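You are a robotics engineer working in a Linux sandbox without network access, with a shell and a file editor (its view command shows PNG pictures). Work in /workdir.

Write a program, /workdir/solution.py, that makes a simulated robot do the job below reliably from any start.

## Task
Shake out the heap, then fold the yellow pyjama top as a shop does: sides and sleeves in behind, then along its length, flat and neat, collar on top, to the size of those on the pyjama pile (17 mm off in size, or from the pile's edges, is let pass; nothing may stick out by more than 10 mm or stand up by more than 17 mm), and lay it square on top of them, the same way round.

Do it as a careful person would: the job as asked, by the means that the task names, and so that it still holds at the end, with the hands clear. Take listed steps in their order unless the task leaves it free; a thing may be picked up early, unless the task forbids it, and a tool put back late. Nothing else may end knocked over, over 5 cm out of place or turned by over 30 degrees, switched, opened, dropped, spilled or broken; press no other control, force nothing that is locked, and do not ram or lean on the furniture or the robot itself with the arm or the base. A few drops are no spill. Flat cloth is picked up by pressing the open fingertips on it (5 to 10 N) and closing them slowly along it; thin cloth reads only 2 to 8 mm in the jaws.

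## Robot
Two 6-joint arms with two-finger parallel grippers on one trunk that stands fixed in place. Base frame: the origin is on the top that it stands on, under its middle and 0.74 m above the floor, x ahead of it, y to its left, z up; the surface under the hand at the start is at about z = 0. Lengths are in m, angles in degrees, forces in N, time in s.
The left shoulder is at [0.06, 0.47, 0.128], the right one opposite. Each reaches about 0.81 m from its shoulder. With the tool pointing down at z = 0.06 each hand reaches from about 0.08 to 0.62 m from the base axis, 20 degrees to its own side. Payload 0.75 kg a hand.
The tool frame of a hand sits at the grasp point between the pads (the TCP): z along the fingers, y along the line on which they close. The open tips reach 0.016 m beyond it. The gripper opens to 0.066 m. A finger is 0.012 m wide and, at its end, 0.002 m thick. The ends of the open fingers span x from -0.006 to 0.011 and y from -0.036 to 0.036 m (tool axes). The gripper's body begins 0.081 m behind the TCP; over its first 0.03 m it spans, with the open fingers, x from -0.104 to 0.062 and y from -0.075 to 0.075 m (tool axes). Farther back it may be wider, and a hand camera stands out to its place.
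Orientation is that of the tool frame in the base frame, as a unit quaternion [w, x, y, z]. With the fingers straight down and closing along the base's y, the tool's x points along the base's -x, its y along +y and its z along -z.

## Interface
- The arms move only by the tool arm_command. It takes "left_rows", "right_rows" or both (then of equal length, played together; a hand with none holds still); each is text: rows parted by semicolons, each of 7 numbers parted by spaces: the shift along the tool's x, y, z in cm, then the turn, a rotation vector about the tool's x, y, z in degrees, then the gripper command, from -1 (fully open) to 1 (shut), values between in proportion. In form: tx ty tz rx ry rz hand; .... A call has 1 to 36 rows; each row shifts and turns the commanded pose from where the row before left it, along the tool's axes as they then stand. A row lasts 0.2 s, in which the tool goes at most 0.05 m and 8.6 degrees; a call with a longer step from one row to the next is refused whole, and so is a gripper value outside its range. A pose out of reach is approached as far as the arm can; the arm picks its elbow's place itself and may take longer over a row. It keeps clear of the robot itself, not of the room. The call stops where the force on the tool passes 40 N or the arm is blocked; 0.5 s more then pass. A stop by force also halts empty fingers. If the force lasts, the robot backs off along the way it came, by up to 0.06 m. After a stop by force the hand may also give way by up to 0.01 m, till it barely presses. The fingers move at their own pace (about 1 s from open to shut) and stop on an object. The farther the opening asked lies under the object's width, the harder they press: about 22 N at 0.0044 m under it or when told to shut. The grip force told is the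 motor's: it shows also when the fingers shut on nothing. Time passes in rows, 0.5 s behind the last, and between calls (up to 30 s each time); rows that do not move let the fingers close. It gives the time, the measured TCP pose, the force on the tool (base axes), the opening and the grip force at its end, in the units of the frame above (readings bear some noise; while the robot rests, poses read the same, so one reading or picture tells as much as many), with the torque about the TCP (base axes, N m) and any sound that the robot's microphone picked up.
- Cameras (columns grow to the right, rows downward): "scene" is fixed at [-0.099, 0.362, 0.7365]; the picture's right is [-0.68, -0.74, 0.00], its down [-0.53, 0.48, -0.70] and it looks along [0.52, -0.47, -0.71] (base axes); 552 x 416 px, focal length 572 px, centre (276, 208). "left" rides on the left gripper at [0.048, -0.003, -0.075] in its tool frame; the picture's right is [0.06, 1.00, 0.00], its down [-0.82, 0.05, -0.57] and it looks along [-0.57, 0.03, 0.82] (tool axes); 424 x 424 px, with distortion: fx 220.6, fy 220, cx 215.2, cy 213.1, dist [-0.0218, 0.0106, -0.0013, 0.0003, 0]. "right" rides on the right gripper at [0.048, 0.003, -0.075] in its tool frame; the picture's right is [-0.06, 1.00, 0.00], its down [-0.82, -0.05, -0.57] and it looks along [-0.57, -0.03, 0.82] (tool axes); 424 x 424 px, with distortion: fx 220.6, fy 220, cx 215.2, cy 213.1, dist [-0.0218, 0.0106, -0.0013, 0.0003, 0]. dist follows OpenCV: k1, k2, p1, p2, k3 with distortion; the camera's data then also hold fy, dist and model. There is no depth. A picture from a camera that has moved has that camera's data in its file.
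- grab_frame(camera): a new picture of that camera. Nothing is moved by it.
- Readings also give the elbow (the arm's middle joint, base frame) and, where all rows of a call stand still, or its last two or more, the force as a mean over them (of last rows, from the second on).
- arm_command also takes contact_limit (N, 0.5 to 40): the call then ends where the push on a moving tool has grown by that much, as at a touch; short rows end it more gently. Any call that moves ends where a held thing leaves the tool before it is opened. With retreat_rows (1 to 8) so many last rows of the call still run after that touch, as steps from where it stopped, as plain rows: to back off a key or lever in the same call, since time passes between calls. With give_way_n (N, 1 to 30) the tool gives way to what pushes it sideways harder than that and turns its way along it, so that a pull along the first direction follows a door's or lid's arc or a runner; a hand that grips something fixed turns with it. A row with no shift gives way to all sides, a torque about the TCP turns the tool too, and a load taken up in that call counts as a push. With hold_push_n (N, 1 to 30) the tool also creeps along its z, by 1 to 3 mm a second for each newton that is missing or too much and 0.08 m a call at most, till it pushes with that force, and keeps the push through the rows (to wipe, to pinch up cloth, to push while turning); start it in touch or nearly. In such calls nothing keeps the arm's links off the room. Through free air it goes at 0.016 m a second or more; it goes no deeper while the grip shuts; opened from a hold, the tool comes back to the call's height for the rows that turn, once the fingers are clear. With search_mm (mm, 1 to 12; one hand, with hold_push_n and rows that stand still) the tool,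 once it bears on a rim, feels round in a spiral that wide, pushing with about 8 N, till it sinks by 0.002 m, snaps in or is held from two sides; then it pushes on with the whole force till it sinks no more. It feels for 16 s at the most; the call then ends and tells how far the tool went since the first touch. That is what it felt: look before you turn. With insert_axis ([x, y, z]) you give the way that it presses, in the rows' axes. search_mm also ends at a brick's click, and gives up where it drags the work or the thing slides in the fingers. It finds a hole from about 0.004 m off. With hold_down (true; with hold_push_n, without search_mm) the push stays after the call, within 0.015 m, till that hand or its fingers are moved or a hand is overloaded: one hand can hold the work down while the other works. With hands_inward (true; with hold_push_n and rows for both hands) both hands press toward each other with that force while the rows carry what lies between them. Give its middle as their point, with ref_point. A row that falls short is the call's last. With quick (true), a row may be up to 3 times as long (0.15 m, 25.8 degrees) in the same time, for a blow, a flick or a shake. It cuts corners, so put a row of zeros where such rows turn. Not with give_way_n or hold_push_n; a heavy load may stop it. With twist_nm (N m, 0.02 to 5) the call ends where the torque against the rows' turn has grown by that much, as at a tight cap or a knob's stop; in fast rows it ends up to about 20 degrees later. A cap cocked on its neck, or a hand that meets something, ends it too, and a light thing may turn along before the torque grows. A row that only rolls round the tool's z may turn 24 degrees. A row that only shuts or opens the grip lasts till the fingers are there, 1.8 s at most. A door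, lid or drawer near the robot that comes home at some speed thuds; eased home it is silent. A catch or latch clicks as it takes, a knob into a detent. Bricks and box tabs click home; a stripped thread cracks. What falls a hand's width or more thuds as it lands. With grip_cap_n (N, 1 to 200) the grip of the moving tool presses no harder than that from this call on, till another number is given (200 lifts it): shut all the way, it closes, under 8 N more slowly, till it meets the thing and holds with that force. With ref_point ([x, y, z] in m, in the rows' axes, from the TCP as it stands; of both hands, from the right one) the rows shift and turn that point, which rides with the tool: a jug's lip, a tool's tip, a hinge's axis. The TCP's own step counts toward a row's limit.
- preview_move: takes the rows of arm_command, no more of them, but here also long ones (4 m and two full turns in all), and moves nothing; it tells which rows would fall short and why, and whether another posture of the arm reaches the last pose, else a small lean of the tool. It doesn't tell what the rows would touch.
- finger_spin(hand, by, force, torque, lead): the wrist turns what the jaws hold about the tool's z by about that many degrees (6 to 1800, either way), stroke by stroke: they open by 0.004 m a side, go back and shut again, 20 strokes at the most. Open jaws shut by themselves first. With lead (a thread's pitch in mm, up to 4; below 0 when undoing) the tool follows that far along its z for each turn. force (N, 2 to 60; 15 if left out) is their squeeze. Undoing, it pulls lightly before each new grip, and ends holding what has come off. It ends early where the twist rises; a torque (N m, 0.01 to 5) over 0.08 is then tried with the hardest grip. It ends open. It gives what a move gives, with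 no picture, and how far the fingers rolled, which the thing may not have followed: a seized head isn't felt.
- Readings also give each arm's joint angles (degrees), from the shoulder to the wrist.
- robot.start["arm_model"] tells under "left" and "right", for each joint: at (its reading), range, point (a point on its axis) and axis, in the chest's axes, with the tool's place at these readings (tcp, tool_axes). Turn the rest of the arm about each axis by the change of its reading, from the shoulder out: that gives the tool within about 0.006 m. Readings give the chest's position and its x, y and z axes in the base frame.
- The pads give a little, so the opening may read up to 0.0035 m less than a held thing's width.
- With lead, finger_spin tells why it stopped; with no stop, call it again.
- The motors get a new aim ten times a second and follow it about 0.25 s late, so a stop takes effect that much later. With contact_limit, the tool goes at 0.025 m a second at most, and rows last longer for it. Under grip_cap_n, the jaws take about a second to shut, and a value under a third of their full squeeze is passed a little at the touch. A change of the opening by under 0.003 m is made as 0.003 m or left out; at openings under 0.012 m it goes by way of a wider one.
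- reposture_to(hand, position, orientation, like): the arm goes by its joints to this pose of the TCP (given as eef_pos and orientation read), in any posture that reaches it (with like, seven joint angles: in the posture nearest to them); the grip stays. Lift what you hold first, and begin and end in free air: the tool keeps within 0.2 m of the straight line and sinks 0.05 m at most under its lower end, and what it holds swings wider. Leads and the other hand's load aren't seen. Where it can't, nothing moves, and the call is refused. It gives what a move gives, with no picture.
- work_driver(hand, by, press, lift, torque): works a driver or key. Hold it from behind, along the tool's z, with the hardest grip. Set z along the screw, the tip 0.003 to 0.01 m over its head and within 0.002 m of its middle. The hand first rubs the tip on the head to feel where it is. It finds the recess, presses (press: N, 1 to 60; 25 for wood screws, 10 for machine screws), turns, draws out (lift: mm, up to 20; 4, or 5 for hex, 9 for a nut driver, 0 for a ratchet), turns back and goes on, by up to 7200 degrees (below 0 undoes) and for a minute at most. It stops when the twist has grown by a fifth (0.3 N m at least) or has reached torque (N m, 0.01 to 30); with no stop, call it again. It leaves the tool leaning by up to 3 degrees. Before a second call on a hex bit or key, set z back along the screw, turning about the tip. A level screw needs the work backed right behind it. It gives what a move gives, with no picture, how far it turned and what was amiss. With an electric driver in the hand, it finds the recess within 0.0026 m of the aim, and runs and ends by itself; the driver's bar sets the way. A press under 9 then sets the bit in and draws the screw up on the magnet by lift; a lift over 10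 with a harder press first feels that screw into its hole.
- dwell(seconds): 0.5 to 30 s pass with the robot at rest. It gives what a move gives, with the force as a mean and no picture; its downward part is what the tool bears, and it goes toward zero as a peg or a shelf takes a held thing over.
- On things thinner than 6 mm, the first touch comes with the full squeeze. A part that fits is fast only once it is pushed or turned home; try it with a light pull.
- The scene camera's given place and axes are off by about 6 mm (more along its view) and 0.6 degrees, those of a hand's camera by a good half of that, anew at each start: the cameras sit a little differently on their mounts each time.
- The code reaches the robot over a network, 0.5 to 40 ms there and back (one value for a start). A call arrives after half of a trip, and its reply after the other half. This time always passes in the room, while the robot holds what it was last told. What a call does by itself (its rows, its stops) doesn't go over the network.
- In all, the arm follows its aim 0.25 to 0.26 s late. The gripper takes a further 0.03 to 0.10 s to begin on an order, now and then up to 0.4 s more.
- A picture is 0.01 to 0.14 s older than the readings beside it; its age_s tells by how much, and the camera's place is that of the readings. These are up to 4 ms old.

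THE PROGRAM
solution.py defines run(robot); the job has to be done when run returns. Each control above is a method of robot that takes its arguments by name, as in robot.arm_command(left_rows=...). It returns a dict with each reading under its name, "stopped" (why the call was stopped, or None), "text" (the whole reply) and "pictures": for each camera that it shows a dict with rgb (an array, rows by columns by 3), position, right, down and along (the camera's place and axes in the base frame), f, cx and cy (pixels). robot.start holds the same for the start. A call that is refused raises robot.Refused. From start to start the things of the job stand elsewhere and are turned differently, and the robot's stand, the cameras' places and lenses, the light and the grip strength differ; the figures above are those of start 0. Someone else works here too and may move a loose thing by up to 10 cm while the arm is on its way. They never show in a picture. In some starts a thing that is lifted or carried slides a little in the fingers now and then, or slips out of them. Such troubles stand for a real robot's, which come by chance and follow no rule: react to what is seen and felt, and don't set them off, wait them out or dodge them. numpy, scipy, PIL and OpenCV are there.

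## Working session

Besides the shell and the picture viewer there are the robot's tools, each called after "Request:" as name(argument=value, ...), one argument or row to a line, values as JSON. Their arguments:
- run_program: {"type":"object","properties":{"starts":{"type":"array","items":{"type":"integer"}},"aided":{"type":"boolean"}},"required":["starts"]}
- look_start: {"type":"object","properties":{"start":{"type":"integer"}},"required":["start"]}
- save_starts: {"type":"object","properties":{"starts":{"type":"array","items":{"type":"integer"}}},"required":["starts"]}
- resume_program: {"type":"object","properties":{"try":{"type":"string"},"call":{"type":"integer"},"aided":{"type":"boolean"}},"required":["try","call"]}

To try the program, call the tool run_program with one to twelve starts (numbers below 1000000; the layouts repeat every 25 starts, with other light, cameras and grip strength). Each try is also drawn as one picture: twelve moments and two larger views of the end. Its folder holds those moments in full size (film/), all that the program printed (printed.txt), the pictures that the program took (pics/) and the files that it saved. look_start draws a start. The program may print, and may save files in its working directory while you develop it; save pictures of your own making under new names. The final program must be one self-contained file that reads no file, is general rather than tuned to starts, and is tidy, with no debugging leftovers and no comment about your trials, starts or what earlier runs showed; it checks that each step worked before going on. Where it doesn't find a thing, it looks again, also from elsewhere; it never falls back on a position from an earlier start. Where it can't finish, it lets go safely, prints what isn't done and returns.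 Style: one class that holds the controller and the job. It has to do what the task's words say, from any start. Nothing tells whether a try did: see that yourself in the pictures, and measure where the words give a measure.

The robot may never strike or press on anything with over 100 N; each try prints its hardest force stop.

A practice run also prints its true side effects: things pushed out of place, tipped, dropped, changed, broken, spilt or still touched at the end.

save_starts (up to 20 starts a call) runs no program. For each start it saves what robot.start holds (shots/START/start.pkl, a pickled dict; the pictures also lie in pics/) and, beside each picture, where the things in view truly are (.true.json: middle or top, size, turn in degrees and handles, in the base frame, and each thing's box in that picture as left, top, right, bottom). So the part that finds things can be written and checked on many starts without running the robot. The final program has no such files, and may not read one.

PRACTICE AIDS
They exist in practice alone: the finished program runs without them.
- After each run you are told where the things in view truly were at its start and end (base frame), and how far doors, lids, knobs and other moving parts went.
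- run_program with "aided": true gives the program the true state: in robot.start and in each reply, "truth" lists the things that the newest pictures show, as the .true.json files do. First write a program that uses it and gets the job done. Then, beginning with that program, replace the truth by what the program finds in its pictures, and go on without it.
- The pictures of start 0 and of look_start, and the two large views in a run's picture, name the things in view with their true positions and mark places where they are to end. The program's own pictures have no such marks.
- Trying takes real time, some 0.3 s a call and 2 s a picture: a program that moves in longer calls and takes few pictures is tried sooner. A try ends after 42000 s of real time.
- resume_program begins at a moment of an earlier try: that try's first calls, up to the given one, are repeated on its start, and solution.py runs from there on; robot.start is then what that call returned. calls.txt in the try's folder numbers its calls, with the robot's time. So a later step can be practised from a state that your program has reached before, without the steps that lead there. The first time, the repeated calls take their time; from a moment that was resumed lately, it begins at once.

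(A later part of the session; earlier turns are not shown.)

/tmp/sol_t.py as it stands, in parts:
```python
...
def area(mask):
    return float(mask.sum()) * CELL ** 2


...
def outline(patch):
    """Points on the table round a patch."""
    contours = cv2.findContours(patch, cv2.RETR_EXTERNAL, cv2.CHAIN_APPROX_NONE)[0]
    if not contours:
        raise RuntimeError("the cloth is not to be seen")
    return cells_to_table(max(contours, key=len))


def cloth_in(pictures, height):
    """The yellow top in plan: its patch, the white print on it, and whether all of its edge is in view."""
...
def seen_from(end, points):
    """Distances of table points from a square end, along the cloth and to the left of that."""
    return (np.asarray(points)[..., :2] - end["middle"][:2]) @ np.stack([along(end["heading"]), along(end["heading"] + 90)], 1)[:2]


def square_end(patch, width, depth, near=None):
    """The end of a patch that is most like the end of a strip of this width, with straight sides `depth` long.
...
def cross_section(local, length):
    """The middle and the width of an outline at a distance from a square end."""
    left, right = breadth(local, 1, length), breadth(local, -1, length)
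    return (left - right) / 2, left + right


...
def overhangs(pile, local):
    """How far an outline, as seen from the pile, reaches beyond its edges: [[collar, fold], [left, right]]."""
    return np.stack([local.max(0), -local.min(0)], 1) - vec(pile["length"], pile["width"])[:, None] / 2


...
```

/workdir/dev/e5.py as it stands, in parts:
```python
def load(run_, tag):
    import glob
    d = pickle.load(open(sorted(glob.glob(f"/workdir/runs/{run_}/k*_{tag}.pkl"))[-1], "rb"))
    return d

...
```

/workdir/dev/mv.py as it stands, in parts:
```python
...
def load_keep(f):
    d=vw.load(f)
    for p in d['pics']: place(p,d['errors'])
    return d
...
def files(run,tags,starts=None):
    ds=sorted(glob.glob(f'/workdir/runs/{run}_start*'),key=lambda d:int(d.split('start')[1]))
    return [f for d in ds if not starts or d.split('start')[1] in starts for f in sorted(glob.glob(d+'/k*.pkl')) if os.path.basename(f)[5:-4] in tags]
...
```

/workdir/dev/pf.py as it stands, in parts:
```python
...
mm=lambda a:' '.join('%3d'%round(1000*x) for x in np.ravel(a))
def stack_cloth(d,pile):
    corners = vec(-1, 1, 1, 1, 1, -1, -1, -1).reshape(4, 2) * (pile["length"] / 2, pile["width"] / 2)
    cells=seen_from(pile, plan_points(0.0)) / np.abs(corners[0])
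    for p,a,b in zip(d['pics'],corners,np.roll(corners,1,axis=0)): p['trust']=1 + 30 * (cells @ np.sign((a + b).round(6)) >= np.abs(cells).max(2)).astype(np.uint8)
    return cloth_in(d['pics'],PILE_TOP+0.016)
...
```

```bash
cd /workdir; cat dev/sq.py; python3 dev/sq.py 030; python3 dev/sq.py 029 | cut -c1-900
```

```text
"""sq.py run: sequence of rounds per start"""
import sys,glob,re
for run in sys.argv[1].split(','):
  for dd in sorted(glob.glob(f'/workdir/runs/{run}_start*'),key=lambda d:int(d.split('start')[1])):
    out=[];last=None;op=''
    for l in open(dd+'/log.txt'):
        m=re.search(r'PINCH (\w+)',l)
        if m and m[1]!=last:
            last=m[1]; out.append({'spread_heap':'H','lay_by_hem':'hem','lay_across':'X','shake_open':'S','fetch':'F','fold_point':'fold','fold_length':'','lay_on_pile':'LAY','draw_out':''}[last])
        m=re.search(r"KEEP (\d+) top .*lies_open': ([\d.]+)",l)
        if m: op=f"#{m[1]}:{m[2][1:]}"; last=None
        if 'SEE_TOP' in l:
            m=re.search(r"heading': ([-\d.]+), 'width': ([\d.]+), 'fit': ([\d.]+), 'length': ([\d.]+), 'face_up': (\w+), 'curled': (\[.*\])",l)
            out.append(f"[{op} "+(f"h{float(m[1]):.0f} f{m[3][1:4]} L{m[4][1:]} {'UP' if m[5]=='True' else 'dn'}{m[6].replace(' ','') if m[6]!='[]' else ''}]" if m else '-]'))
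        if 'hold_down' in l: out.append('sm')
        if 'PRINT While' in l: out.append('!!'+l.split(', ',1)[1].strip()[:34]+'!!')
        if 'ATTEMPT' in l: out.append(f"\n   A{l.split('ATTEMPT')[1][1]} t{l.split()[1]}")
    print(dd.split('start')[1],' '.join(x for x in out if x))
150 H 
   A1 t459 [#4:.68 h174 f.94 L.298 dn] hem [#5:.96 h0 f.99 L.443 UP[1]] sm [#6:.98 h2 f.99 L.435 UP] hem [#7:.99 h-178 f.99 L.442 dn] fold LAY
152 H 
   A1 t520 [#4:.68 h-179 f.98 L.3 UP[1]] X [#5:.63 h87 f.99 L.288 dn[1,-1]] hem [#6:.99 h180 f.99 L.442 dn] fold LAY
154 H 
   A1 t461 [#4:.66 h174 f.98 L.299 dn] hem [#5:.95 h-1 f.99 L.444 UP[1]] sm [#6:.97 h1 f.99 L.436 UP] hem [#7:.99 h-179 f.0 L.442 dn] fold LAY
155 H 
   A1 t611 [#4:.67 h-180 f.93 L.297 UP[1]] X [#5:.65 h88 f.99 L.292 dn[1,-1]] hem [#6:.99 h-180 f.99 L.443 dn] fold LAY !!the top has not come to the pile's!! F 
   A2 t4601 [#37:.29 -] S [#42:.48 -] S [#47:.61 -] S [#52:.56 -] S [#56:.44 -] S [#61:.47 -] S [#66:.57 -] S [#70:.74 -] S [#75:.72 -] S [#80:.54 -] S [#85:.81 -] S [#90:.78 h-5 f.95 L.381 dn[1,-1]] X [#91:.56 h89 f.90 L.282 dn[1,-1]] hem [#92:.81 h173 f.82 L.403 dn[1,-1]] sm sm [#93:.83 h174 f.80 L.399 dn[1,-1]] hem [#94:.91 h-2 f.97 L.427 UP[1]] sm [#95:.85 h-2 f.96 L.421 UP[1]] hem [#96:.92 h-179 f.99 L.438 dn[-1]] sm [#97:.96 h-180 f.99 L.438 dn] fold LAY
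158 H 
   A1 t560 [#4:.67 h179 f.97 L.301 UP[1]] X [#5:.62 h90 f.98 L.281 dn[1,-1]] hem [#6:.96 h180 f.98 L.441 dn] fold LAY
161 H 
   A1 t492 [#4:.71 h-177 f.99 L.315 UP] X !!the cloth has slipped or caught.!! [#6:.3 -] S [#11:.67 h-179 f.95 L.311 dn[1,-1]] hem [#12:.95 h-0 f.95 L.45 dn[1]] sm [#13:.91 h1 f.92 L.434 dn[1]] X [#14:.58 h91 f.99 L.274 UP[1,-1]] hem [#15:.95 h179 f.99 L.449 dn[1,-1]] sm sm [#16:.9 h178 f.97 L.437 dn[1,-1]] hem [#17:.95 h1 f.99 L.445 UP[1,-1]] sm sm [#18:.87 h8 f.9 L.425 UP[1,-1]] hem [#19:.95 h-179 f.99 L.441 dn[1]] sm [#20:.93 h-180 f.96 L.437 dn[1]] hem [#21:.93 h1 f.99 L.44 UP[1,-1]] sm sm [#22:.89 h5 f.89 L.426 UP[-1]] S [#26:.72 h-177 f.99 L.318 dn] hem !!the cloth has slipped or caught.!! [#28:.35 -] S [#32:.65 -] S [#37:.8 -] S [#42:.67 h-91 f.82 L.298 dn[1,-1]] S [#46:.78 -] S [#50:.6 h0 f.88 L.278 dn[1,-1]] X [#51:.55 -] S [#55:.76 -] S [#59:.65 -] S [#64:.78 -] S [#69:.89 -] S !!the fingers get no hold on the clo!! [#71:.85 -] S [#76:.7 -] S [#81:.82 -] S [#86:.8 -] S [#91:.78 h-85 f.82 L.37 UP[-1]] S [#95:.76 h-171 f.99 L.353 dn[1]] hem [#96:.95 h-0 f.99 L.447 UP[1]] sm [#97:.95 h4 f.98 L.424 UP] hem [#98:.89 h177 f.97 L.439 dn[1,-1]] sm sm [#99:.85 h174 f.88 L.412 dn[-1]] hem [#100:.94 h1 f.99 L.444 UP[-1]] sm [#101:.96 h-1 f.99 L.438 UP] hem !!the top does not come to lie flat:!! F 
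   A2 t9542 [#109:.35 -] S [#114:.7 -] S [#119:.87 h-80 f.89 L.429 dn[1,-1]] S [#123:.9 h-163 f.98 L.443 dn[1]] S [#127:.94 h-173 f.99 L.424 dn] hem [#128:.99 h-1 f.98 L.446 UP] hem [#129:.95 h180 f.98 L.448 dn[1,-1]] sm sm [#130:.96 h179 f.99 L.432 dn] fold LAY !!the top has not come to the pile's!! F 
   A3 t13123 [#161:.29 -] S !!the right hand cannot reach [0.46 !! [#163:.28 -] S [#168:.46 -] S [#172:.54 -] S [#177:.62 -] S [#181:.91 h75 f.99 L.433 dn[-1]] S [#185:.93 h169 f.99 L.448 dn[-1]] hem [#186:.93 h1 f.99 L.447 UP[1,-1]] sm sm [#187:.88 h10 f.90 L.425 UP[1,-1]] hem [#188:.94 h-177 f.99 L.443 dn[1,-1]] sm sm [#189:.96 h-180 f.99 L.433 dn] fold LAY
163 H 
   A1 t471 [#4:.68 h174 f.99 L.296 dn] hem [#5:.92 h2 f.98 L.441 UP[1,-1]] sm sm [#6:.97 h1 f.99 L.434 UP] hem [#7:.94 h-177 f.99 L.437 dn[1,-1]] sm sm [#8:.98 h-178 f.99 L.433 dn] fold LAY
165 H 
   A1 t425 [#4:.67 h173 f.94 L.306 dn] hem [#5:.92 h1 f.99 L.444 UP[1]] sm [#6:.95 h3 f.99 L.433 UP] hem [#7:.93 h-178 f.99 L.439 dn[1,-1]] sm sm [#8:.96 h180 f.99 L.428 dn] fold LAY !!the top has not come to the pile's!! F
167 H 
   A1 t455 [#4:.69 h177 f.95 L.305 dn] hem [#5:.96 h0 f.99 L.439 UP[1]] sm [#6:.97 h1 f.99 L.43 UP] hem [#7:.97 h180 f.99 L.437 dn] fold LAY
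171 H 
   A1 t484 [#4:.69 h-177 f.99 L.307 UP] X [#5:.58 h92 f.99 L.263 dn[1,-1]] hem !!the fingers get no hold on the clo!! [#7:.59 h90 f.97 L.265 UP[1,-1]] !!the hands would meet.!! [#9:.59 h90 f.97 L.266 UP[1,-1]] X [#10:.59 h91 f.99 L.266 dn[1,-1]] hem [#11:.9 h-179 f.99 L.444 dn[1,-1]] sm sm [#12:.94 h171 f.97 L.429 dn[1]] hem [#13:.92 h2 f.99 L.444 UP[1,-1]] sm sm [#14:.92 h-2 f.99 L.419 dn] X [#15:.63 h93 f.99 L.284 dn[1,-1]] hem [#16:.94 h178 f.99 L.438 UP[1,-1]] sm sm [#17:.87 h171 f.99 L.419 dn[1,-1]] hem [#18:.9 h-3 f.95 L.444 dn[1,-1]] sm sm [#19:.89 h-2 f.97 L.413 dn[-1]] X [#20:.61 h93 f.99 L.271 dn[1,-1]] hem [#21:.89 h178 f.98 L.417 dn[1,-1]] sm sm [#22:.87 h174 f.98 L.411 dn[1,-1]] hem [#23:.95 h-1 f.97 L.441 UP[1]] sm [#24:.96 h5 f.97 L.42 UP] hem [#25:.99 h-179 f.98 L.441 dn] fold LAY !!the top has not come to the pile's!! F 
   A2 t6262 [#54:.27 -] S !!the right hand cannot reach [0.47 !! [#56:.26 -] S [#61:.34 -] S [#66:.55 -] S [#71:.63 -] S [#75:.88 -] S [#79:.82 h98 f.95 L.434 dn[1]] hem [#80:.87 -] S [#84:.95 h179 f.99 L.442 UP[1,-1]] X [#85:.6 h92 f.99 L.254 UP[1]] hem [#86:.94 h176 f.99 L.446 dn[1,-1]] sm sm [#87:.95 h176 f.98 L.433 dn] fold LAY !!the top has not come to the pile's!! F 
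   A3 t10270 [#117:.34 -] S [#122:.59 -] S !!the fingers get no hold on the clo!! [#124:.58 -] S [#129:.71 -] S [#134:.6 h98 f.82 L.31 dn[1,-1]] hem !!the hands would meet.!! [#136:.59 h98 f.85 L.306 dn[1,-1]] hem [#137:.83 -] S [#142:.69 -] S [#147:.76 -] S [#152:.61 -] S [#157:.89 h2 f.89 L.438 dn[1,-1]] X [#158:.56 h92 f.95 L.267 UP[1,-1]] hem [#159:.87 h179 f.93 L.436 dn[1,-1]] sm sm [#160:.87 h169 f.96 L.424 dn[1,-1]] hem [#161:.91 h2 f.96 L.438 UP[1,-1]] sm sm [#162:.9 h9 f.87 L.43 UP[-1]] hem [#163:.94 h-178 f.98 L.44 dn[1]] sm [#164:.95 h-177 f.98 L.428 dn] fold LAY
173 H 
   A1 t477 [#4:.68 h-179 f.95 L.302 UP[1]] X [#5:.63 h88 f.99 L.281 UP[1,-1]] hem [#6:.98 h177 f.99 L.445 dn] fold LAY !!the top has not come to the pile's!! F 
   A2 t3901 [#36:.34 -] S !!the right hand cannot reach [0.49 !! [#38:.33 -] S !!the right hand cannot reach [0.48 !! [#40:.33 -] S [#44:.44 -] S [#49:.81 h-76 f.98 L.402 dn[1,-1]] S [#53:.91 h-169 f.99 L.432 dn[1]] hem [#54:.95 h-2 f.95 L.442 UP[-1]] sm [#55:.96 h-3 f.96 L.432 UP] hem [#56:.9 h-178 f.99 L.437 dn[1,-1]] sm sm [#57:.95 h-178 f.99 L.425 dn] fold LAY !!the top has not come to the pile's!! F 
   A3 t7747 [#87:.34 -] S [#92:.61 -] S [#97:.63 -] S [#101:.46 -] S [#106:.82 -] S [#111:.85 h5 f.85 L.42 dn[1,-1]] X [#112:.63 h96 f.91 L.3 UP[1]] hem [#113:.92 h180 f.99 L.44 dn[1,-1]] sm sm [#114:.97 h-180 f.97 L.432 dn] fold LAY
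174 H 
   A1 t450 [#4:.7 h179 f.98 L.301 dn] hem [#5:.93 h2 f.99 L.436 UP[1,-1]] sm sm [#6:.96 h1 f.99 L.428 UP] hem [#7:.97 h180 f.99 L.437 dn] fold LAY !!the top's front does not show: sha!! F 
   A2 t2803 [#31:.26 -] S [#36:.49 -] S [#41:.57 -] S [#46:.55 -] S [#51:.58 h-171 f.80 L.269 UP[1,-1]] X [#52:.54 -] S [#56:.63 -] S [#61:.84 h78 f.98 L.417 dn[1,-1]] hem [#62:.9 h179 f.99 L.438 dn[1,-1]] sm sm [#63:.9 h179 f.99 L.431 dn[-1]] hem [#64:.94 h2 f.96 L.432 UP[1]] sm [#65:.95 h3 f.96 L.427 UP] hem [#66:.94 h-178 f.98 L.437 dn[-1]] sm [#67:.97 h-179 f.97 L.436 dn] fold LAY
126 H 
   A1 t472 [#4:.66 h172 f.98 L.303 dn[-1]] hem [#5:.99 h-1 f.99 L.438 UP] hem [#6:.95 h179 f.99 L.438 dn[1]] sm [#7:.98 h-180 f.99 L.437 dn] fold LAY !!the top has not come to the pile's!! F 
   A2 t3202 [#36:.34 -] S [#41:.47 -] S [#46:.71 -] S [#51:.64 -] S [#56:.72 -] S [#61:.66 h4 f.80 L.318 dn[1,-1]] X [#62:.5 -] S [#66:.55 -] S [#71:.71 -] S [#76:.62 -] S [#81:.79 h157 f.81 L.424 UP[1,-1]] X !!the fingers get no hold on the clo!! [#83:.79 -] S [#88:.67 -] S [#93:.66 h175 f.95 L.306 dn[1,-1]] hem [#94:.94 h1 f.94 L.438 dn[-1]] sm [#95:.96 h-1 f.93 L.434 dn] X [#96:.62 h89 f.99 L.294 dn[1,-1]] hem
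131 H 
   A1 t509 [#4:.67 h174 f.98 L.298 dn] hem [#5:.95 h-1 f.99 L.439 UP[1]] sm [#6:.99 h1 f.99 L.437 UP] hem [#7:.96 h-179 f.99 L.443 dn[1]] sm [#8:.97 h-179 f.99 L.438 dn] fold LAY !!forced: shaking it out anew.!! F 
   A2 t3721 [#34:.34 -] S [#39:.5 -] S [#44:.64 -] S [#49:.64 -] S [#54:.76 -] S [#59:.68 -] S [#63:.5 -] S [#68:.87 h-160 f.93 L.428 dn[-1]] S [#72:.87 h-179 f.99 L.401 dn] hem !!the cloth has slipped or caught.!! [#74:.52 -] S [#78:.82 h180 f.98 L.357 dn] hem [#79:.93 h-0 f.99 L.44 UP[-1]] sm [#80:.97 h-2 f.0 L.433 UP] hem [#81:.93 h-179 f.99 L.439 dn[1,-1]] sm sm [#82:.99 h-179 f.99 L.434 dn] fold LAY
134 H 
   A1 t512 [#4:.69 h-177 f.99 L.307 UP[1]] X [#5:.62 h91 f.99 L.287 dn[1,-1]] hem [#6:.96 h179 f.98 L.44 dn] fold LAY !!forced: shaking it out anew.!! F 
   A2 t3564 [#32:.35 -] S [#37:.64 -] S [#42:.78 -] S [#47:.79 h-2 f.88 L.382 UP[1,-1]] hem [#48:.86 h-173 f.90 L.412 dn[1]] sm [#49:.83 h-175 f.91 L.41 dn[1]] hem !!the fingers get no hold on the clo!! [#51:.83 h-172 f.88 L.405 dn[1]] hem !!the fingers get no hold on the clo!! [#53:.83 h-172 f.85 L.404 dn[1]] S [#57:.94 h-176 f.93 L.435 dn[1]] hem !!the fingers get no hold on the clo!! [#59:.93 h-175 f.83 L.435 dn[1]] hem !!the fingers get no hold on the clo!! [#61:.93 h-174 f.80 L.433 dn[1]] S [#65:.83 h178 f.97 L.383 dn[1,-1]] hem [#66:.95 h2 f.98 L.44 UP[1]] sm [#67:.96 h4 f.98 L.429 UP] hem [#68:.91 h-179 f.99 L.432 dn[1,-1]] sm sm [#69:.96 h-180 f.99 L.428 dn] fold LAY
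135 H 
   A1 t533 [#4:.66 h174 f.98 L.297 dn[-1]] hem [#5:.91 h-1 f.99 L.442 UP[1,-1]] sm sm [#6:.94 h-0 f.99 L.427 UP] hem [#7:.91 h178 f.99 L.434 dn[1,-1]] sm sm [#8:.94 h176 f.99 L.424 dn] fold LAY !!forced: shaking it out anew.!! F 
   A2 t3756 [#34:.33 -] S [#39:.85 h-165 f.81 L.434 UP[1]] X !!the fingers get no hold on the clo!! [#41:.85 -] S [#46:.77 -] S [#50:.71 h179 f.94 L.321 dn[1,-1]] hem [#51:.0 h1 f.99 L.445 dn] X [#52:.64 h91 f.99 L.289 UP[1,-1]] hem [#53:.94 h178 f.99 L.442 dn[1,-1]] sm sm [#54:.91 h174 f.99 L.432 dn[1,-1]] hem [#55:.93 h2 f.99 L.437 UP[1,-1]] sm sm [#56:.92 h7 f.98 L.426 UP[-1]] hem [#57:.9 h-180 f.99 L.436 dn[1,-1]] sm sm [#58:.91 h179 f.98 L.428 dn[-1]] hem [#59:.92 h-2 f.99 L.439 UP[1,-1]] sm sm [#60:.95 h-1 f.99 L.423 UP] S [#64:.72 h180 f.99 L.31 dn] hem [#65:.95 h-1 f.98 L.437 UP[-1]] sm [#66:.98 h-3 f.98 L.429 UP] hem [#67:.94 h-180 f.99 L.438 dn[1,-1]] sm sm [#68:.98 h-180 f.99 L.431 dn] fold LAY
137 H 
   A1 t520 [#4:.67 h-176 f.99 L.31 UP[1]] X [#5:.61 h90 f.99 L.292 dn[1,-1]] hem [#6:.97 h-180 f.99 L.442 dn[1]] sm [#7:.94 h179 f.99 L.439 dn[1]] hem [#8:.98 h-1 f.99 L.442 UP[-1]] sm [#9:.97 h-1 f.99 L.439 UP] hem [#10:.95 h178 f.99 L.443 dn[-1]] sm [#11:.99 h176 f.99 L.437 dn] fold LAY !!forced: shaking it out anew.!! F 
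   A2 t4234 [#37:.34 -] S [#42:.39 -] S [#47:.42 -] S [#52:.4 -] S !!the fingers get no hold on the clo!! [#54:.36 -] S [#59:.68 h175 f.82 L.34 dn[1,-1]] hem [#60:.75 h2 f.91 L.419 UP[1,-1]] sm sm [#61:.76 -] S [#65:.7 h180 f.99 L.311 dn[1]] hem [#66:.95 h2 f.99 L.44 UP[1]] sm [#67:.97 h5 f.99 L.434 UP] hem [#68:.93 h-177 f.99 L.439 dn[1,-1]] sm sm [#69:.97 h-177 f.99 L.434 dn] fold LAY
138 H 
   A1 t566 [#4:.68 h176 f.98 L.297 dn] hem [#5:.92 h0 f.98 L.446 UP[1,-1]] sm sm [#6:.93 h-1 f.98 L.436 UP] hem [#7:.93 h-177 f.98 L.44 dn[1,-1]] sm sm [#8:.96 h-178 f.99 L.435 dn] fold LAY !!the top has not come to the pile's!! F 
   A2 t4370 [#38:.3 -] S !!the right hand cannot reach [0.46 !! [#40:.29 -] S !!the right hand cannot reach [0.41 !! [#42:.29 -] S [#47:.62 -] S [#51:.85 h-75 f.99 L.412 dn[1]] S [#55:.89 h-168 f.99 L.437 dn[1]] hem [#56:.93 h-3 f.93 L.441 UP[1,-1]] sm sm [#57:.92 h-5 f.94 L.428 UP[-1]] hem !!the fingers get no hold on the clo!! [#59:.92 h-5 f.88 L.426 UP] hem [#60:.93 h-179 f.96 L.438 dn] fold LAY
141 H 
   A1 t523 [#4:.66 h174 f.98 L.293 dn] hem [#5:.96 h1 f.0 L.443 UP[1]] sm [#6:.98 h1 f.99 L.438 UP] hem [#7:.96 h-178 f.0 L.442 dn] fold LAY !!forced: shaking it out anew.!! F 
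   A2 t3742 [#33:.29 -] S [#38:.5 h-95 f.86 L.234 UP[1,-1]] S [#43:.48 h1 f.84 L.228 UP[1,-1]] hem [#44:.55 -] S [#48:.65 -] S [#53:.64 -] S [#57:.84 h-80 f.96 L.4 dn[1,-1]] S [#62:.87 -] S [#67:.73 -] S [#72:.76 h-80 f.89 L.338 dn[1]] X [#73:.51 h90 f.95 L.216 UP[1,-1]] hem [#74:.83 -] S [#78:.93 h72 f.99 L.436 dn[-1]] S [#82:.83 h98 f.95 L.439 dn[1]] hem [#83:.87 h-177 f.97 L.438 UP[1,-1]] sm sm [#84:.93 h-178 f.97 L.427 UP[-1]] X [#85:.53 h92 f.99 L.24 dn[1,-1]] hem
142 
143 H 
   A1 t468 [#4:.68 h175 f.90 L.295 dn] hem !!the cloth has slipped or caught.!! [#6:.69 h175 f.88 L.299 dn] hem !!the fingers get no hold on the clo!! [#8:.67 -] S [#13:.89 h79 f.96 L.433 dn[1,-1]] hem [#14:.95 h180 f.98 L.437 dn[1,-1]] sm sm [#15:.93 h178 f.99 L.431 dn[1,-1]] hem [#16:.95 h-0 f.98 L.44 UP[1]] sm [#17:.98 h0 f.98 L.439 UP] hem [#18:.94 h-179 f.99 L.438 dn[1]] sm [#19:.98 h-178 f.99 L.436 dn] fold LAY !!forced: shaking it out anew.!! F 
   A2 t5386 [#45:.31 -] S [#50:.67 h-85 f.81 L.316 UP[1,-1]] S [#54:.74 h-179 f.99 L.339 dn[1,-1]] !!the top has been moved.!! [#56:.74 h-179 f.99 L.339 dn[1,-1]] !!the top has been moved.!! [#58:.74 h-179 f.99 L.34 dn[1,-1]] S [#62:.74 h175 f.98 L.324 dn[1,-1]] hem [#63:.97 h3 f.99 L.437 UP] hem [#64:.98 h-177 f.99 L.442 dn[1]] sm [#65:.99 h-177 f.0 L.44 dn] fold LAY
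144 H 
   A1 t439 [#4:.68 h172 f.96 L.301 dn[-1]] hem [#5:.98 h0 f.99 L.439 UP] hem [#6:.96 h180 f.0 L.44 dn[-1]] sm [#7:.99 h179 f.99 L.439 dn] fold LAY !!forced: shaking it out anew.!! F 
   A2 t3611 [#33:.34 -] S [#38:.51 -] S [#43:.66 -] S [#48:.56 -] S [#53:.78 -] S [#58:.77 h-4 f.86 L.392 dn[1]] X [#59:.56 h90 f.93 L.281 dn[1,-1]] hem [#60:.83 h178 f.92 L.396 dn[-1]] sm [#61:.84 h178 f.91 L.398 dn[-1]] hem [#62:.87 h-0 f.83 L.419 UP[1]] sm [#63:.89 h-0 f.83 L.417 UP] hem [#64:.84 h-180 f.93 L.406 dn[1,-1]] sm sm [#65:.85 h-178 f.88 L.398 dn] hem [#66:.85 h-0 f.90 L.413 UP[1]] sm [#67:.87 h1 f.85 L.411 UP] S [#71:.75 h-176 f.99 L.325 dn] hem [#72:.87 h-0 f.99 L.429 UP[1,-1]] sm sm [#73:.89 h-2 f.98 L.421 UP[-1]] hem [#74:.9 h-179 f.99 L.431 dn[1,-1]] sm sm [#75:.97 h-179 f.99 L.43 dn] fold LAY
146 H 
   A1 t576 [#4:.69 h-176 f.99 L.312 UP[1]] X [#5:.58 h91 f.98 L.26 UP[1,-1]] hem [#6:.88 h-179 f.99 L.439 dn[1,-1]] sm sm [#7:.92 h180 f.99 L.423 dn] fold LAY !!the top's front does not show: sha!! F 
   A2 t2997 [#31:.31 -] S !!the fingers get no hold on the clo!! [#33:.3 -] S [#38:.56 -] S [#42:.83 -] S [#46:.71 -] S [#51:.75 h2 f.85 L.424 dn[1,-1]] X [#52:.52 h94 f.84 L.265 dn[1,-1]] hem [#53:.77 -] S [#58:.85 h-2 f.83 L.423 UP[1,-1]] hem [#59:.82 h-178 f.96 L.415 dn[1,-1]] sm sm [#60:.9 h-179 f.90 L.417 dn] hem [#61:.89 h1 f.93 L.442 UP[1,-1]] sm sm [#62:.84 h2 f.96 L.413 dn[1,-1]] X [#63:.6 h92 f.98 L.28 dn[1,-1]] hem [#64:.9 h177 f.97 L.438 UP[1,-1]] sm sm [#65:.92 h171 f.98 L.423 UP[1]] X [#66:.6 h92 f.98 L.281 UP[1,-1]] hem [#67:.91 h178 f.98 L.441 dn[1,-1]] sm sm [#68:.92 h179 f.99 L.427 dn] fold LAY
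147 H 
   A1 t448 [#4:.67 h173 f.98 L.298 dn] hem [#5:.96 h-0 f.99 L.438 UP[1]] sm [#6:.96 h1 f.99 L.426 UP] hem [#7:.94 h-180 f.99 L.438 dn[1]] sm [#8:.98 h-180 f.99 L.437 dn] fold LAY !!the top has not come to lie square!! F 
   A2 t4877 [#40:.33 -] S [#45:.56 -] S [#50:.68 -] S [#55:.78 -] S [#59:.76 -] S [#63:.82 -] S [#67:.71 -] S [#72:.72 -] S [#77:.76 -] S [#82:.73 h171 f.98 L.364 UP[1,-1]] X [#83:.55 h90 f.99 L.255 dn[1,-1]] hem [#84:.91 h175 f.95 L.438 dn[-1]] sm [#85:.96 h174 f.92 L.434 dn] hem [#86:.93 h-2 f.99 L.434 UP[-1]] sm [#87:.97 h-3 f.99 L.427 UP] hem [#88:.93 h179 f.99 L.437 dn[1,-1]] sm sm [#89:.98 h179 f.0 L.432 dn] fold
```

```bash
cd /workdir; grep -m1 "KEEP 13 top" runs/030_start171/log.txt | cut -c1-900; cat > /tmp/fu.py <<'EOF'
exec(open('/workdir/dev/pf.py').read().split("if __name__=='__main__'")[0])
for run in sys.argv[1].split(','):
  for dd in sorted(glob.glob(f'/workdir/runs/{run}_start*'),key=lambda d:int(d.split('start')[1])):
    s=dd.split('start')[1]; up,dn=[],[]
    for f in files(run,['top'],[s]):
        d=vw.load(f); t=d['truth']
        if not t or t['lies_open']<0.85: continue
        d=load_keep(f); c=np.array(t['own_corners'])[:,:2]; n=np.array(t['neck'])[:2]; a,b=c[1]-c[0],n-c[0]
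        cl=cloth_in(d['pics'],0.002)
        (up if a[0]*b[1]-a[1]*b[0]>0 else dn).append(f"#{int(os.path.basename(f)[1:4])}:{area(cl['white'])*1e4:.0f}")
    print(s,'| A',' '.join(up),'| B',' '.join(dn),flush=True)
EOF
python3 /tmp/fu.py 029 > /tmp/o1.txt 2>&1 & python3 /tmp/fu.py 030 > /tmp/o2.txt 2>&1; wait; cat /tmp/o1.txt /tmp/o2.txt
```

```text
[393.7 2056 #279] KEEP 13 top {'centre': [0.397, 0.053, 0.004], 'corners': [[0.166, 0.208, 0.011], [0.172, -0.116, 0.006], [0.539, -0.137, 0.011], [0.535, 0.244, 0.006]], 'top_z': 0.029, 'own_corners': [[0.166, 0.208, 0.011], [0.172, -0.116, 0.006], [0.527, -0.101, 0.023], [0.512, 0.192, 0.024]], 'lies_open': 0.92, 'neck': [0.594, 0.064, 0.002]} PILES {True: ([0.451, -0.42, 0.031], -56.0), False: ([0.456, -0.415, 0.01], -59.0)}
126 | A #5:26 | B #6:0 #7:0 #94:0 #95:0
131 | A #5:27 #6:25 #79:28 #80:24 | B #7:0 #8:0 #68:0 #72:0 #81:0 #82:0
134 | A #66:25 #67:25 | B #6:0 #48:0 #57:0 #59:0 #61:0 #68:3 #69:1
135 | A #5:26 #6:21 #39:27 #41:27 #55:26 #56:21 #59:25 #60:24 #65:26 #66:24 | B #7:0 #8:0 #51:0 #53:0 #54:0 #57:0 #58:0 #67:0 #68:0
137 | A #8:26 #9:24 #66:27 #67:24 | B #6:0 #7:0 #10:0 #11:0 #68:1 #69:0
138 | A #5:27 #6:24 #56:26 #57:19 #59:21 | B #7:0 #8:0 #51:0 #55:0 #60:0
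141 | A #5:26 #6:23 #83:25 #84:26 | B #7:0 #62:0 #78:0
142 | A  | B 
143 | A #16:26 #17:25 #63:26 | B #13:0 #14:0 #15:0 #18:0 #19:0 #64:0 #65:0
144 | A #5:26 #62:26 #63:24 #66:23 #67:23 #72:26 #73:16 | B #6:0 #7:0 #65:0 #74:0 #75:0
146 | A #58:21 #61:26 #64:27 #65:17 | B #6:0 #7:0 #60:0 #67:0 #68:0
147 | A #5:26 #6:22 #86:26 #87:20 | B #7:0 #8:0 #84:0 #85:0 #88:0 #89:0
150 | A #5:26 #6:24 | B #7:0
152 | A  | B #6:0
154 | A #5:27 #6:25 | B #7:0
155 | A #94:25 #95:16 | B #6:0 #96:0 #97:0
158 | A  | B #6:0
161 | A #17:24 #18:21 #21:26 #22:20 #96:25 #97:19 #100:25 #101:22 #128:25 #186:25 #187:17 | B #12:0 #13:0 #15:0 #16:0 #19:0 #20:0 #69:0 #71:0 #98:1 #99:0 #119:0 #123:0 #127:0 #129:0 #130:0 #181:0 #185:0 #188:1 #189:0
163 | A #5:27 #6:25 | B #7:1 #8:0
165 | A #5:27 #6:23 | B #7:0 #8:0
167 | A #5:25 #6:21 | B #7:0
171 | A #13:24 #14:14 #16:28 #17:11 #23:21 #24:21 #80:19 #84:21 #161:24 #162:18 | B #11:0 #12:0 #18:0 #19:0 #21:0 #22:0 #25:0 #75:0 #86:0 #87:0 #157:0 #159:0 #160:0 #163:0 #164:0
173 | A #54:25 #55:24 | B #6:0 #53:0 #56:0 #57:0 #111:0 #113:0 #114:0
174 | A #5:27 #6:24 #64:27 #65:25 | B #7:0 #62:0 #63:0 #66:0 #67:0
```

```bash
cd /workdir; ls dev/old dev | head -120
```

```text
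dev:
ba.py
ba2.py
ba3.py
core_arm.py
core_arm_v3.py
core_cam.py
core_head.py
core_plan.py
core_see.py
devrun.py
dr.py
dw.py
e1.py
e2.py
e3.py
e4.py
e5.py
fake.py
fake2.py
fk
fl.py
gv.py
hm.py
job.py
job_cloth.py
job_cloth_v5.py
job_pile.py
lays.py
lib0.py
mk
mv.py
old
pf.py
ph.py
piles.json
pk.py
pn
push.py
pv.py
queue.json
rw.py
sf.py
sq.py
st.py
sv.py
tail.py
tl.py
tri.py
v0.py
v1.py
v10.py
v11.py
v12.py
v2.py
v3.py
v4.py
v5.py
v6.py
v7.py
v8.py
v9.py
vw.py
x1.py
x2.py
x3.py
xp.py
xp2.py

dev/old:
core_arm.py
core_arm_v3.py
core_cam.py
core_head.py
core_head_028.py
core_head_029.py
core_head_c7.py
core_head_c8.py
core_plan.py
core_plan_c7.py
core_plan_c8.py
core_see.py
core_see_028.py
core_see_029.py
core_see_c8.py
devrun.py
job_028.py
job_029.py
job_c7.py
job_c8.py
job_cloth.py
job_cloth_v5.py
job_pile.py
```

```bash
cd /workdir; grep -n -A32 "def take_off\|def unfold\|def start_over\|def fetch\|def lift_off" dev/old/job_c8.py dev/old/job_028.py dev/old/job_c7.py | cut -c1-200 | head -120; cat /tmp/rec.py; python3 /tmp/rec.py 030 155,171,173,174 5
```

```text
dev/old/job_028.py:410:    def fetch(self, patch):
dev/old/job_028.py-411-        """Takes the top, wherever it lies, by one end with one hand, shakes it and trails it over the open table."""
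dev/old/job_028.py-412-        edge = outline(patch)
dev/old/job_028.py-413-        self.free_end = 90.0 if self.free_end is None else self.free_end + 25.0
dev/old/job_028.py-414-        end = vec(*edge[np.argmax(edge @ along(self.free_end)[:2])], 0)
dev/old/job_028.py-415-        inward, hand = tip_of(patch, end[:2], 0.06), "left" if np.linalg.norm(end - SHOULDER["left"]) < 0.74 else "right"
dev/old/job_028.py-416-        lowest, highest = (self.level_at(end + 0.03 * inward, margin) for margin in (-0.01, 0.04))
dev/old/job_028.py-417-        self.free_end += 75.0
dev/old/job_028.py-418-        self.park(*HANDS)
dev/old/job_028.py-419-        self.pinch({hand: (end, inward)}, TOP_LAYER_PINCH, level=lowest, doubt=highest - lowest + 0.02)
dev/old/job_028.py-420-        self.free_end, (place, R), top = None, self.here(hand), vec(0.44, 0.12 + 0.1 * SIDE[hand], 0.48)
dev/old/job_028.py-421-        self.carry(self.shifted(0.06 * UP, [hand]), {hand: ((place + top) / 2 + 0.08 * UP, R, 0.0)}, {hand: (top, R, 0.0)})
dev/old/job_028.py-422-        self.carry(*({"pace": 0.15, hand: (top + ahead * along(0), R, 0.0)} for ahead in (0.06, -0.06, 0.06, -0.06, 0.0)), quick=True)
dev/old/job_028.py-423-        self.carry(*({"pace": 0.04, hand: (p, R, 0.0)} for p in (top + (0.1, 0, -0.08), vec(0.2, 0.12, 0.02))))
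dev/old/job_028.py-424-        self.let_go({hand: -0.025 * along(0)})
dev/old/job_028.py-425-        self.check_clear(self.see_tangle())
dev/old/job_028.py-426-
dev/old/job_028.py-427-    def check_clear(self, patch):
dev/old/job_028.py-428-        if any(self.level_at(point, 0.01) for point in outline(patch)[::10]):
dev/old/job_028.py-429-            raise RuntimeError("the top lies against the pile")
dev/old/job_028.py-430-
dev/old/job_028.py-431-    def shake_open(self, patch):
dev/old/job_028.py-432-        """Takes the top, however it lies, by two corners; stretches and shakes it, and lays it so that its other end falls open."""
dev/old/job_028.py-433-        edge, ends = outline(patch), far_ends(patch)
dev/old/job_028.py-434-        self.check_clear(patch)
dev/old/job_028.py-435-        if self.free_end is not None:
dev/old/job_028.py-436-            corners = [edge[np.argmax(edge @ along(self.free_end + skew)[:2])] for skew in (-45, 45)]
dev/old/job_028.py-437-            ends = corners if np.linalg.norm(corners[0] - corners[1]) > 0.14 else ends
dev/old/job_028.py-438-        ends = min((dict(zip(HANDS, (vec(*end, 0) for end in order))) for order in itertools.permutations(ends)),
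dev/old/job_028.py-439-                   key=lambda ends: max(np.linalg.norm(ends[hand] - SHOULDER[hand]) for hand in HANDS))
dev/old/job_028.py-440-        facing, span = heading_of(ends["left"] - ends["right"]) - 90, np.clip(np.linalg.norm(ends["left"] - ends["right"]) - 0.03, 0.15, 0.42)
dev/old/job_028.py-441-        facing, self.free_end = wrapped(facing), None
dev/old/job_028.py-442-        self.pinch({hand: (end, tip_of(patch, end[:2])) for hand, end in ends.items()}, LOOSE_PINCH,
exec(open('/workdir/dev/mv.py').read().split("if __name__")[0])
ims=[]
for s in sys.argv[2].split(','):
    fs=files(sys.argv[1],['tangle','top'],[s]); k=[i for i,f in enumerate(fs) if 'tangle' in f]
    if not k: print(s,'none'); continue
    fs=[f for f in fs[k[0]:] if 'top' in f][:int(sys.argv[3])]
    row=[mos(f,(0.02,0.68,-0.26,0.4),up=0.62) for f in fs]
    ims+=row+[np.zeros_like(row[0])]*(int(sys.argv[3])-len(row))
vw.sheet(ims,int(sys.argv[3]),'/workdir/pics/v.png')
```

View /workdir/pics/v.png

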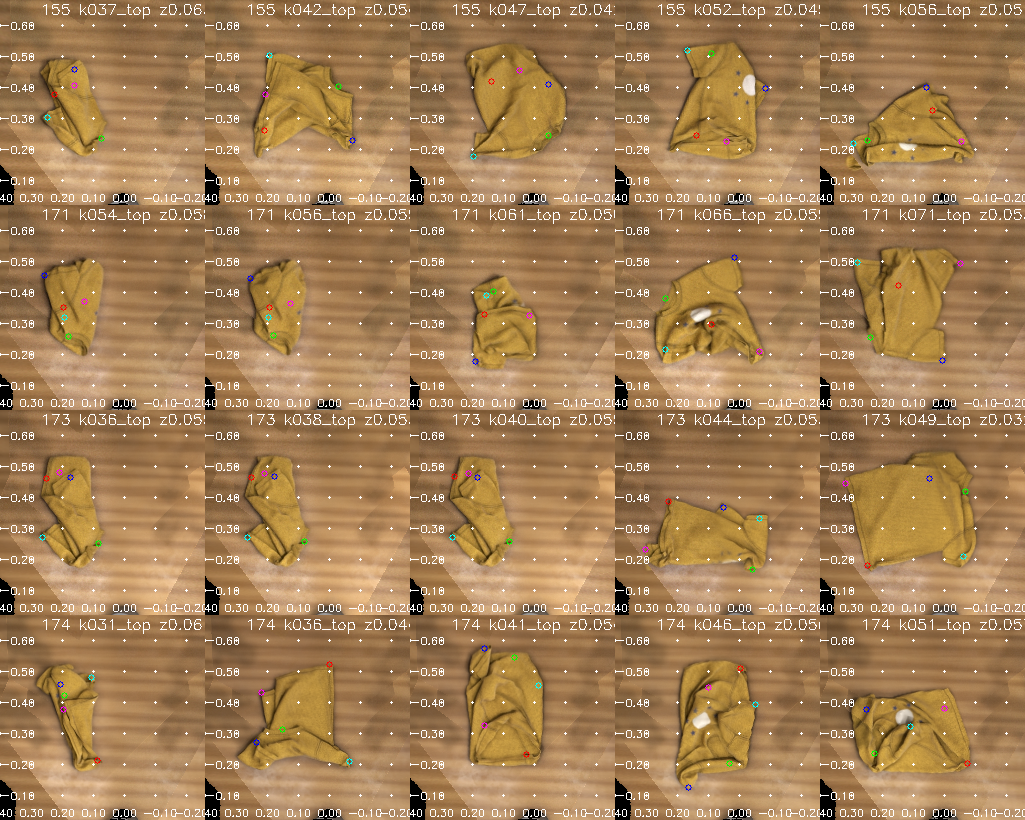

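```bash
cd /workdir; cat > /tmp/ww.py <<'EOF'
exec(open('/workdir/dev/pf.py').read().split("if __name__=='__main__'")[0])
import re
rows=[]
for run in sys.argv[1].split(','):
  for dd in sorted(glob.glob(f'/workdir/runs/{run}_start*'),key=lambda d:int(d.split('start')[1])):
    s=dd.split('start')[1]; L=open(dd+'/log.txt').read()
    for att in L.split('ATTEMPT')[1:]:
        ks=lambda t:[int(k) for k in re.findall(rf'KEEP (\d+) {t} ',att)]
        if not ks('laid'): continue
        d=load_keep(f'{dd}/k{ks("strip")[-2]:03d}_strip.pkl'); e=square_end(cloth_in(d['pics'],0.009)['patch'],0.186,0.3,180)
        w=[cross_section(e['local'],u)[1] for u in (.03,.18,.27,.35)]; m=[cross_section(e['local'],u)[0] for u in (.03,.18,.27,.35)]
        p=load_keep(f'{dd}/k{ks("pack")[-1]:03d}_pack.pkl'); pk=square_end(cloth_in(p['pics'],0.014)['patch'],0.186,0.17,180)
        pw=[cross_section(pk['local'],u)[1] for u in (.03,.1,.16)]
        l=ks('laid'); f=l[min(1,len(l)-1)]
        d=load_keep(f'{dd}/k{f:03d}_laid.pkl'); est=d['pile']; c=stack_cloth(d,est); Lc=seen_from(est,outline(c['patch'])); o=overhangs(dict(length=.229,width=.189),Lc)
        fw=[cross_section(Lc,u)[1] for u in (-.09,-.03,.04)]
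        g=re.findall(r'PINCH lay_on_pile \w+ ([\d.]+)',att)[-2:]
        print(run,s,'strip w',mm(w),'mid',mm(np.array(m[:3])-m[3]),'pack',mm([pk['length']]),'w',mm(pw),'g',mm([float(x) for x in g]),'| final',mm(o.ravel()),'size',mm(o.sum(1)),'w',mm(fw),flush=True)
EOF
python3 /tmp/ww.py 029 > /tmp/o1.txt 2>&1 & python3 /tmp/ww.py 030 > /tmp/o2.txt 2>&1; wait; cat /tmp/o1.txt /tmp/o2.txt; grep -n "ALLOWANCE\b\|ALLOWANCES" dev/old/core_head_029.py
```

```text
029 126 strip w 158 166 166 170 mid   2   4   4 pack 248 w 177 175 181 g   6   8 | final -10  -9  -3  10 size -18   7 w 178 192 184
029 131 strip w 157 161 161 169 mid   7   9   7 pack 244 w 172 172 176 g   7   8 | final  -2  -8  -9  12 size -10   3 w 170 184 186
029 131 strip w 180 170 172 176 mid  -2   3   2 pack 245 w 179 185 185 g   7   7 | final -12  -8   1  -7 size -21  -6 w 170 175 176
029 134 strip w 134 150 150 160 mid  10   9   9 pack 239 w 158 165 173 g   7   8 | final   2 -10  -4  -3 size  -8  -7 w 160 166 180
029 134 strip w 155 164 159 173 mid   3   1   3 pack 241 w 171 171 179 g   4   8 | final -30   1   2  -3 size -28  -1 w 169 179 183
029 135 strip w 164 168 164 178 mid   3   3   3 pack 245 w 180 176 188 g   8   8 | final   9 -15   1  10 size  -6  11 w 172 197 188
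029 137 strip w 166 170 168 180 mid   9   8   9 pack 249 w 177 184 191 g   6   7 | final   7  -3   7   5 size   4  12 w 167 193 195
029 137 strip w 179 181 177 179 mid   4   2   4 pack 248 w 185 189 189 g   8   8 | final  10  -2  -9  24 size   8  15 w 185 194 193
029 138 strip w 179 177 169 177 mid   9  12  10 pack 242 w 181 183 193 g   7   8 | final  -8 -15  12   9 size -24  21 w 184 205 202
029 138 strip w 168 172 164 170 mid   3   3   2 pack 248 w 182 182 188 g   8   9 | final  -4   2   7   8 size  -2  14 w 197 196 193
029 141 strip w 161 165 159 169 mid   3   5   4 pack 244 w 172 172 178 g   7   7 | final  -2  -7  -1   8 size  -9   7 w 171 189 185
029 143 strip w 169 165 163 171 mid   3   2   3 pack 244 w 175 177 179 g   7   6 | final   3 -11  -2   3 size  -8   1 w 178 183 183
029 143 strip w 167 165 167 171 mid   2   4   2 pack 243 w 173 177 181 g   8   8 | final   0  -8  -1   3 size  -8   1 w 179 186 182
029 144 strip w 150 162 160 168 mid   1   1   3 pack 237 w 172 172 178 g   7   8 | final   7  -5  -1   3 size   2   2 w 168 182 181
029 146 strip w 160 168 160 178 mid  -8  -7  -8 pack 250 w 178 184 186 g   8   7 | final   0  -8  16  10 size  -8  25 w 191 208 208
029 147 strip w 164 164 166 170 mid   1   3   2 pack 231 w 182 178 182 g   3   7 | final   6 -20   6  -7 size -13  -2 w 150 186 180
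030 150 strip w 169 167 171 183 mid   9  13   9 pack 241 w 177 182 187 g   7   7 | final  -6   3   6  -5 size  -3   1 w 181 186 184
030 152 strip w 152 166 166 174 mid   2   3   3 pack 249 w 176 176 182 g   8   8 | final  -7  -2  -3  -4 size  -9  -7 w 174 176 174
030 154 strip w 174 169 171 182 mid   3   6   4 pack 247 w 183 186 189 g   6   7 | final -13  10   3   2 size  -3   5 w 184 189 178
030 155 strip w 136 150 154 166 mid  -6  -2   1 pack 238 w 162 170 172 g   8   7 | final   0  16  18 -18 size  16   1 w 164 170 172
030 155 strip w 163 163 163 175 mid   6   7   6 pack 245 w 171 179 183 g   8   8 | final  -2   6   2   8 size   5  10 w 175 189 184
030 158 strip w 155 167 165 171 mid   1  -1   2 pack 237 w 177 177 185 g   7   7 | final -10   4   2  -1 size  -7   1 w 180 189 183
030 161 strip w 192 182 180 188 mid   2   7   5 pack 256 w 186 184 186 g   8   6 | final   3  16  23   4 size  19  28 w 209 211 183
030 161 strip w 174 186 178 190 mid   7   6   3 pack 257 w 186 184 190 g   8   7 | final -13   5  17   1 size  -8  18 w 197 194 185
030 163 strip w 173 175 171 183 mid   4   8   5 pack 246 w 180 182 195 g   6   7 | final  -1  -1   3   8 size  -2  11 w 177 192 187
030 165 strip w 182 179 173 185 mid   3   5   5 pack 252 w 189 185 193 g   6   7 | final  -3  17  11  13 size  14  24 w 202 211 187
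030 167 strip w 176 180 174 190 mid   4   5   4 pack 253 w 186 186 192 g   8   6 | final -20 -12   5   6 size -33  11 w 189 198 183
030 171 strip w 181 176 169 179 mid   7   8   7 pack 263 w 182 182 187 g   7   7 | final   0  -2  11   7 size  -1  18 w 194 200 198
030 171 strip w 186 176 170 182 mid  -4   3   2 pack 261 w 180 182 184 g   7   8 | final  -5   3  11  18 size  -2  30 w 205 218 199
030 171 strip w 174 181 174 187 mid   8   3   7 pack 257 w 182 182 188 g   7   7 | final   6  -4  12  22 size   2  35 w 206 222 210
030 173 strip w 166 172 174 174 mid  -2   2   2 pack 243 w 184 184 188 g   6   7 | final   1   1   1  13 size   2  15 w 186 193 198
030 173 strip w 163 167 171 181 mid  -6  -3  -1 pack 241 w 173 183 189 g   6   8 | final   3   4   4  11 size   6  14 w 181 193 201
030 173 strip w 163 166 171 181 mid   3   9   6 pack 248 w 180 184 186 g   4   6 | final  -9  -7  -1  11 size -16  11 w 181 197 187
030 174 strip w 166 166 168 172 mid   0   3   2 pack 248 w 176 178 180 g   5   7 | final -50  29   8  29 size -21  37 w 163 204 174
030 174 strip w 166 167 171 176 mid  -1   1   2 pack 243 w 181 183 185 g   8   6 | final -11   4   5  -2 size  -7   3 w 183 182 174
45:HEM_ALLOWANCE, SLEEVE_ALLOWANCES, FOLD_ALLOWANCE = 0.012, (0.016, 0.022), 0.014
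```

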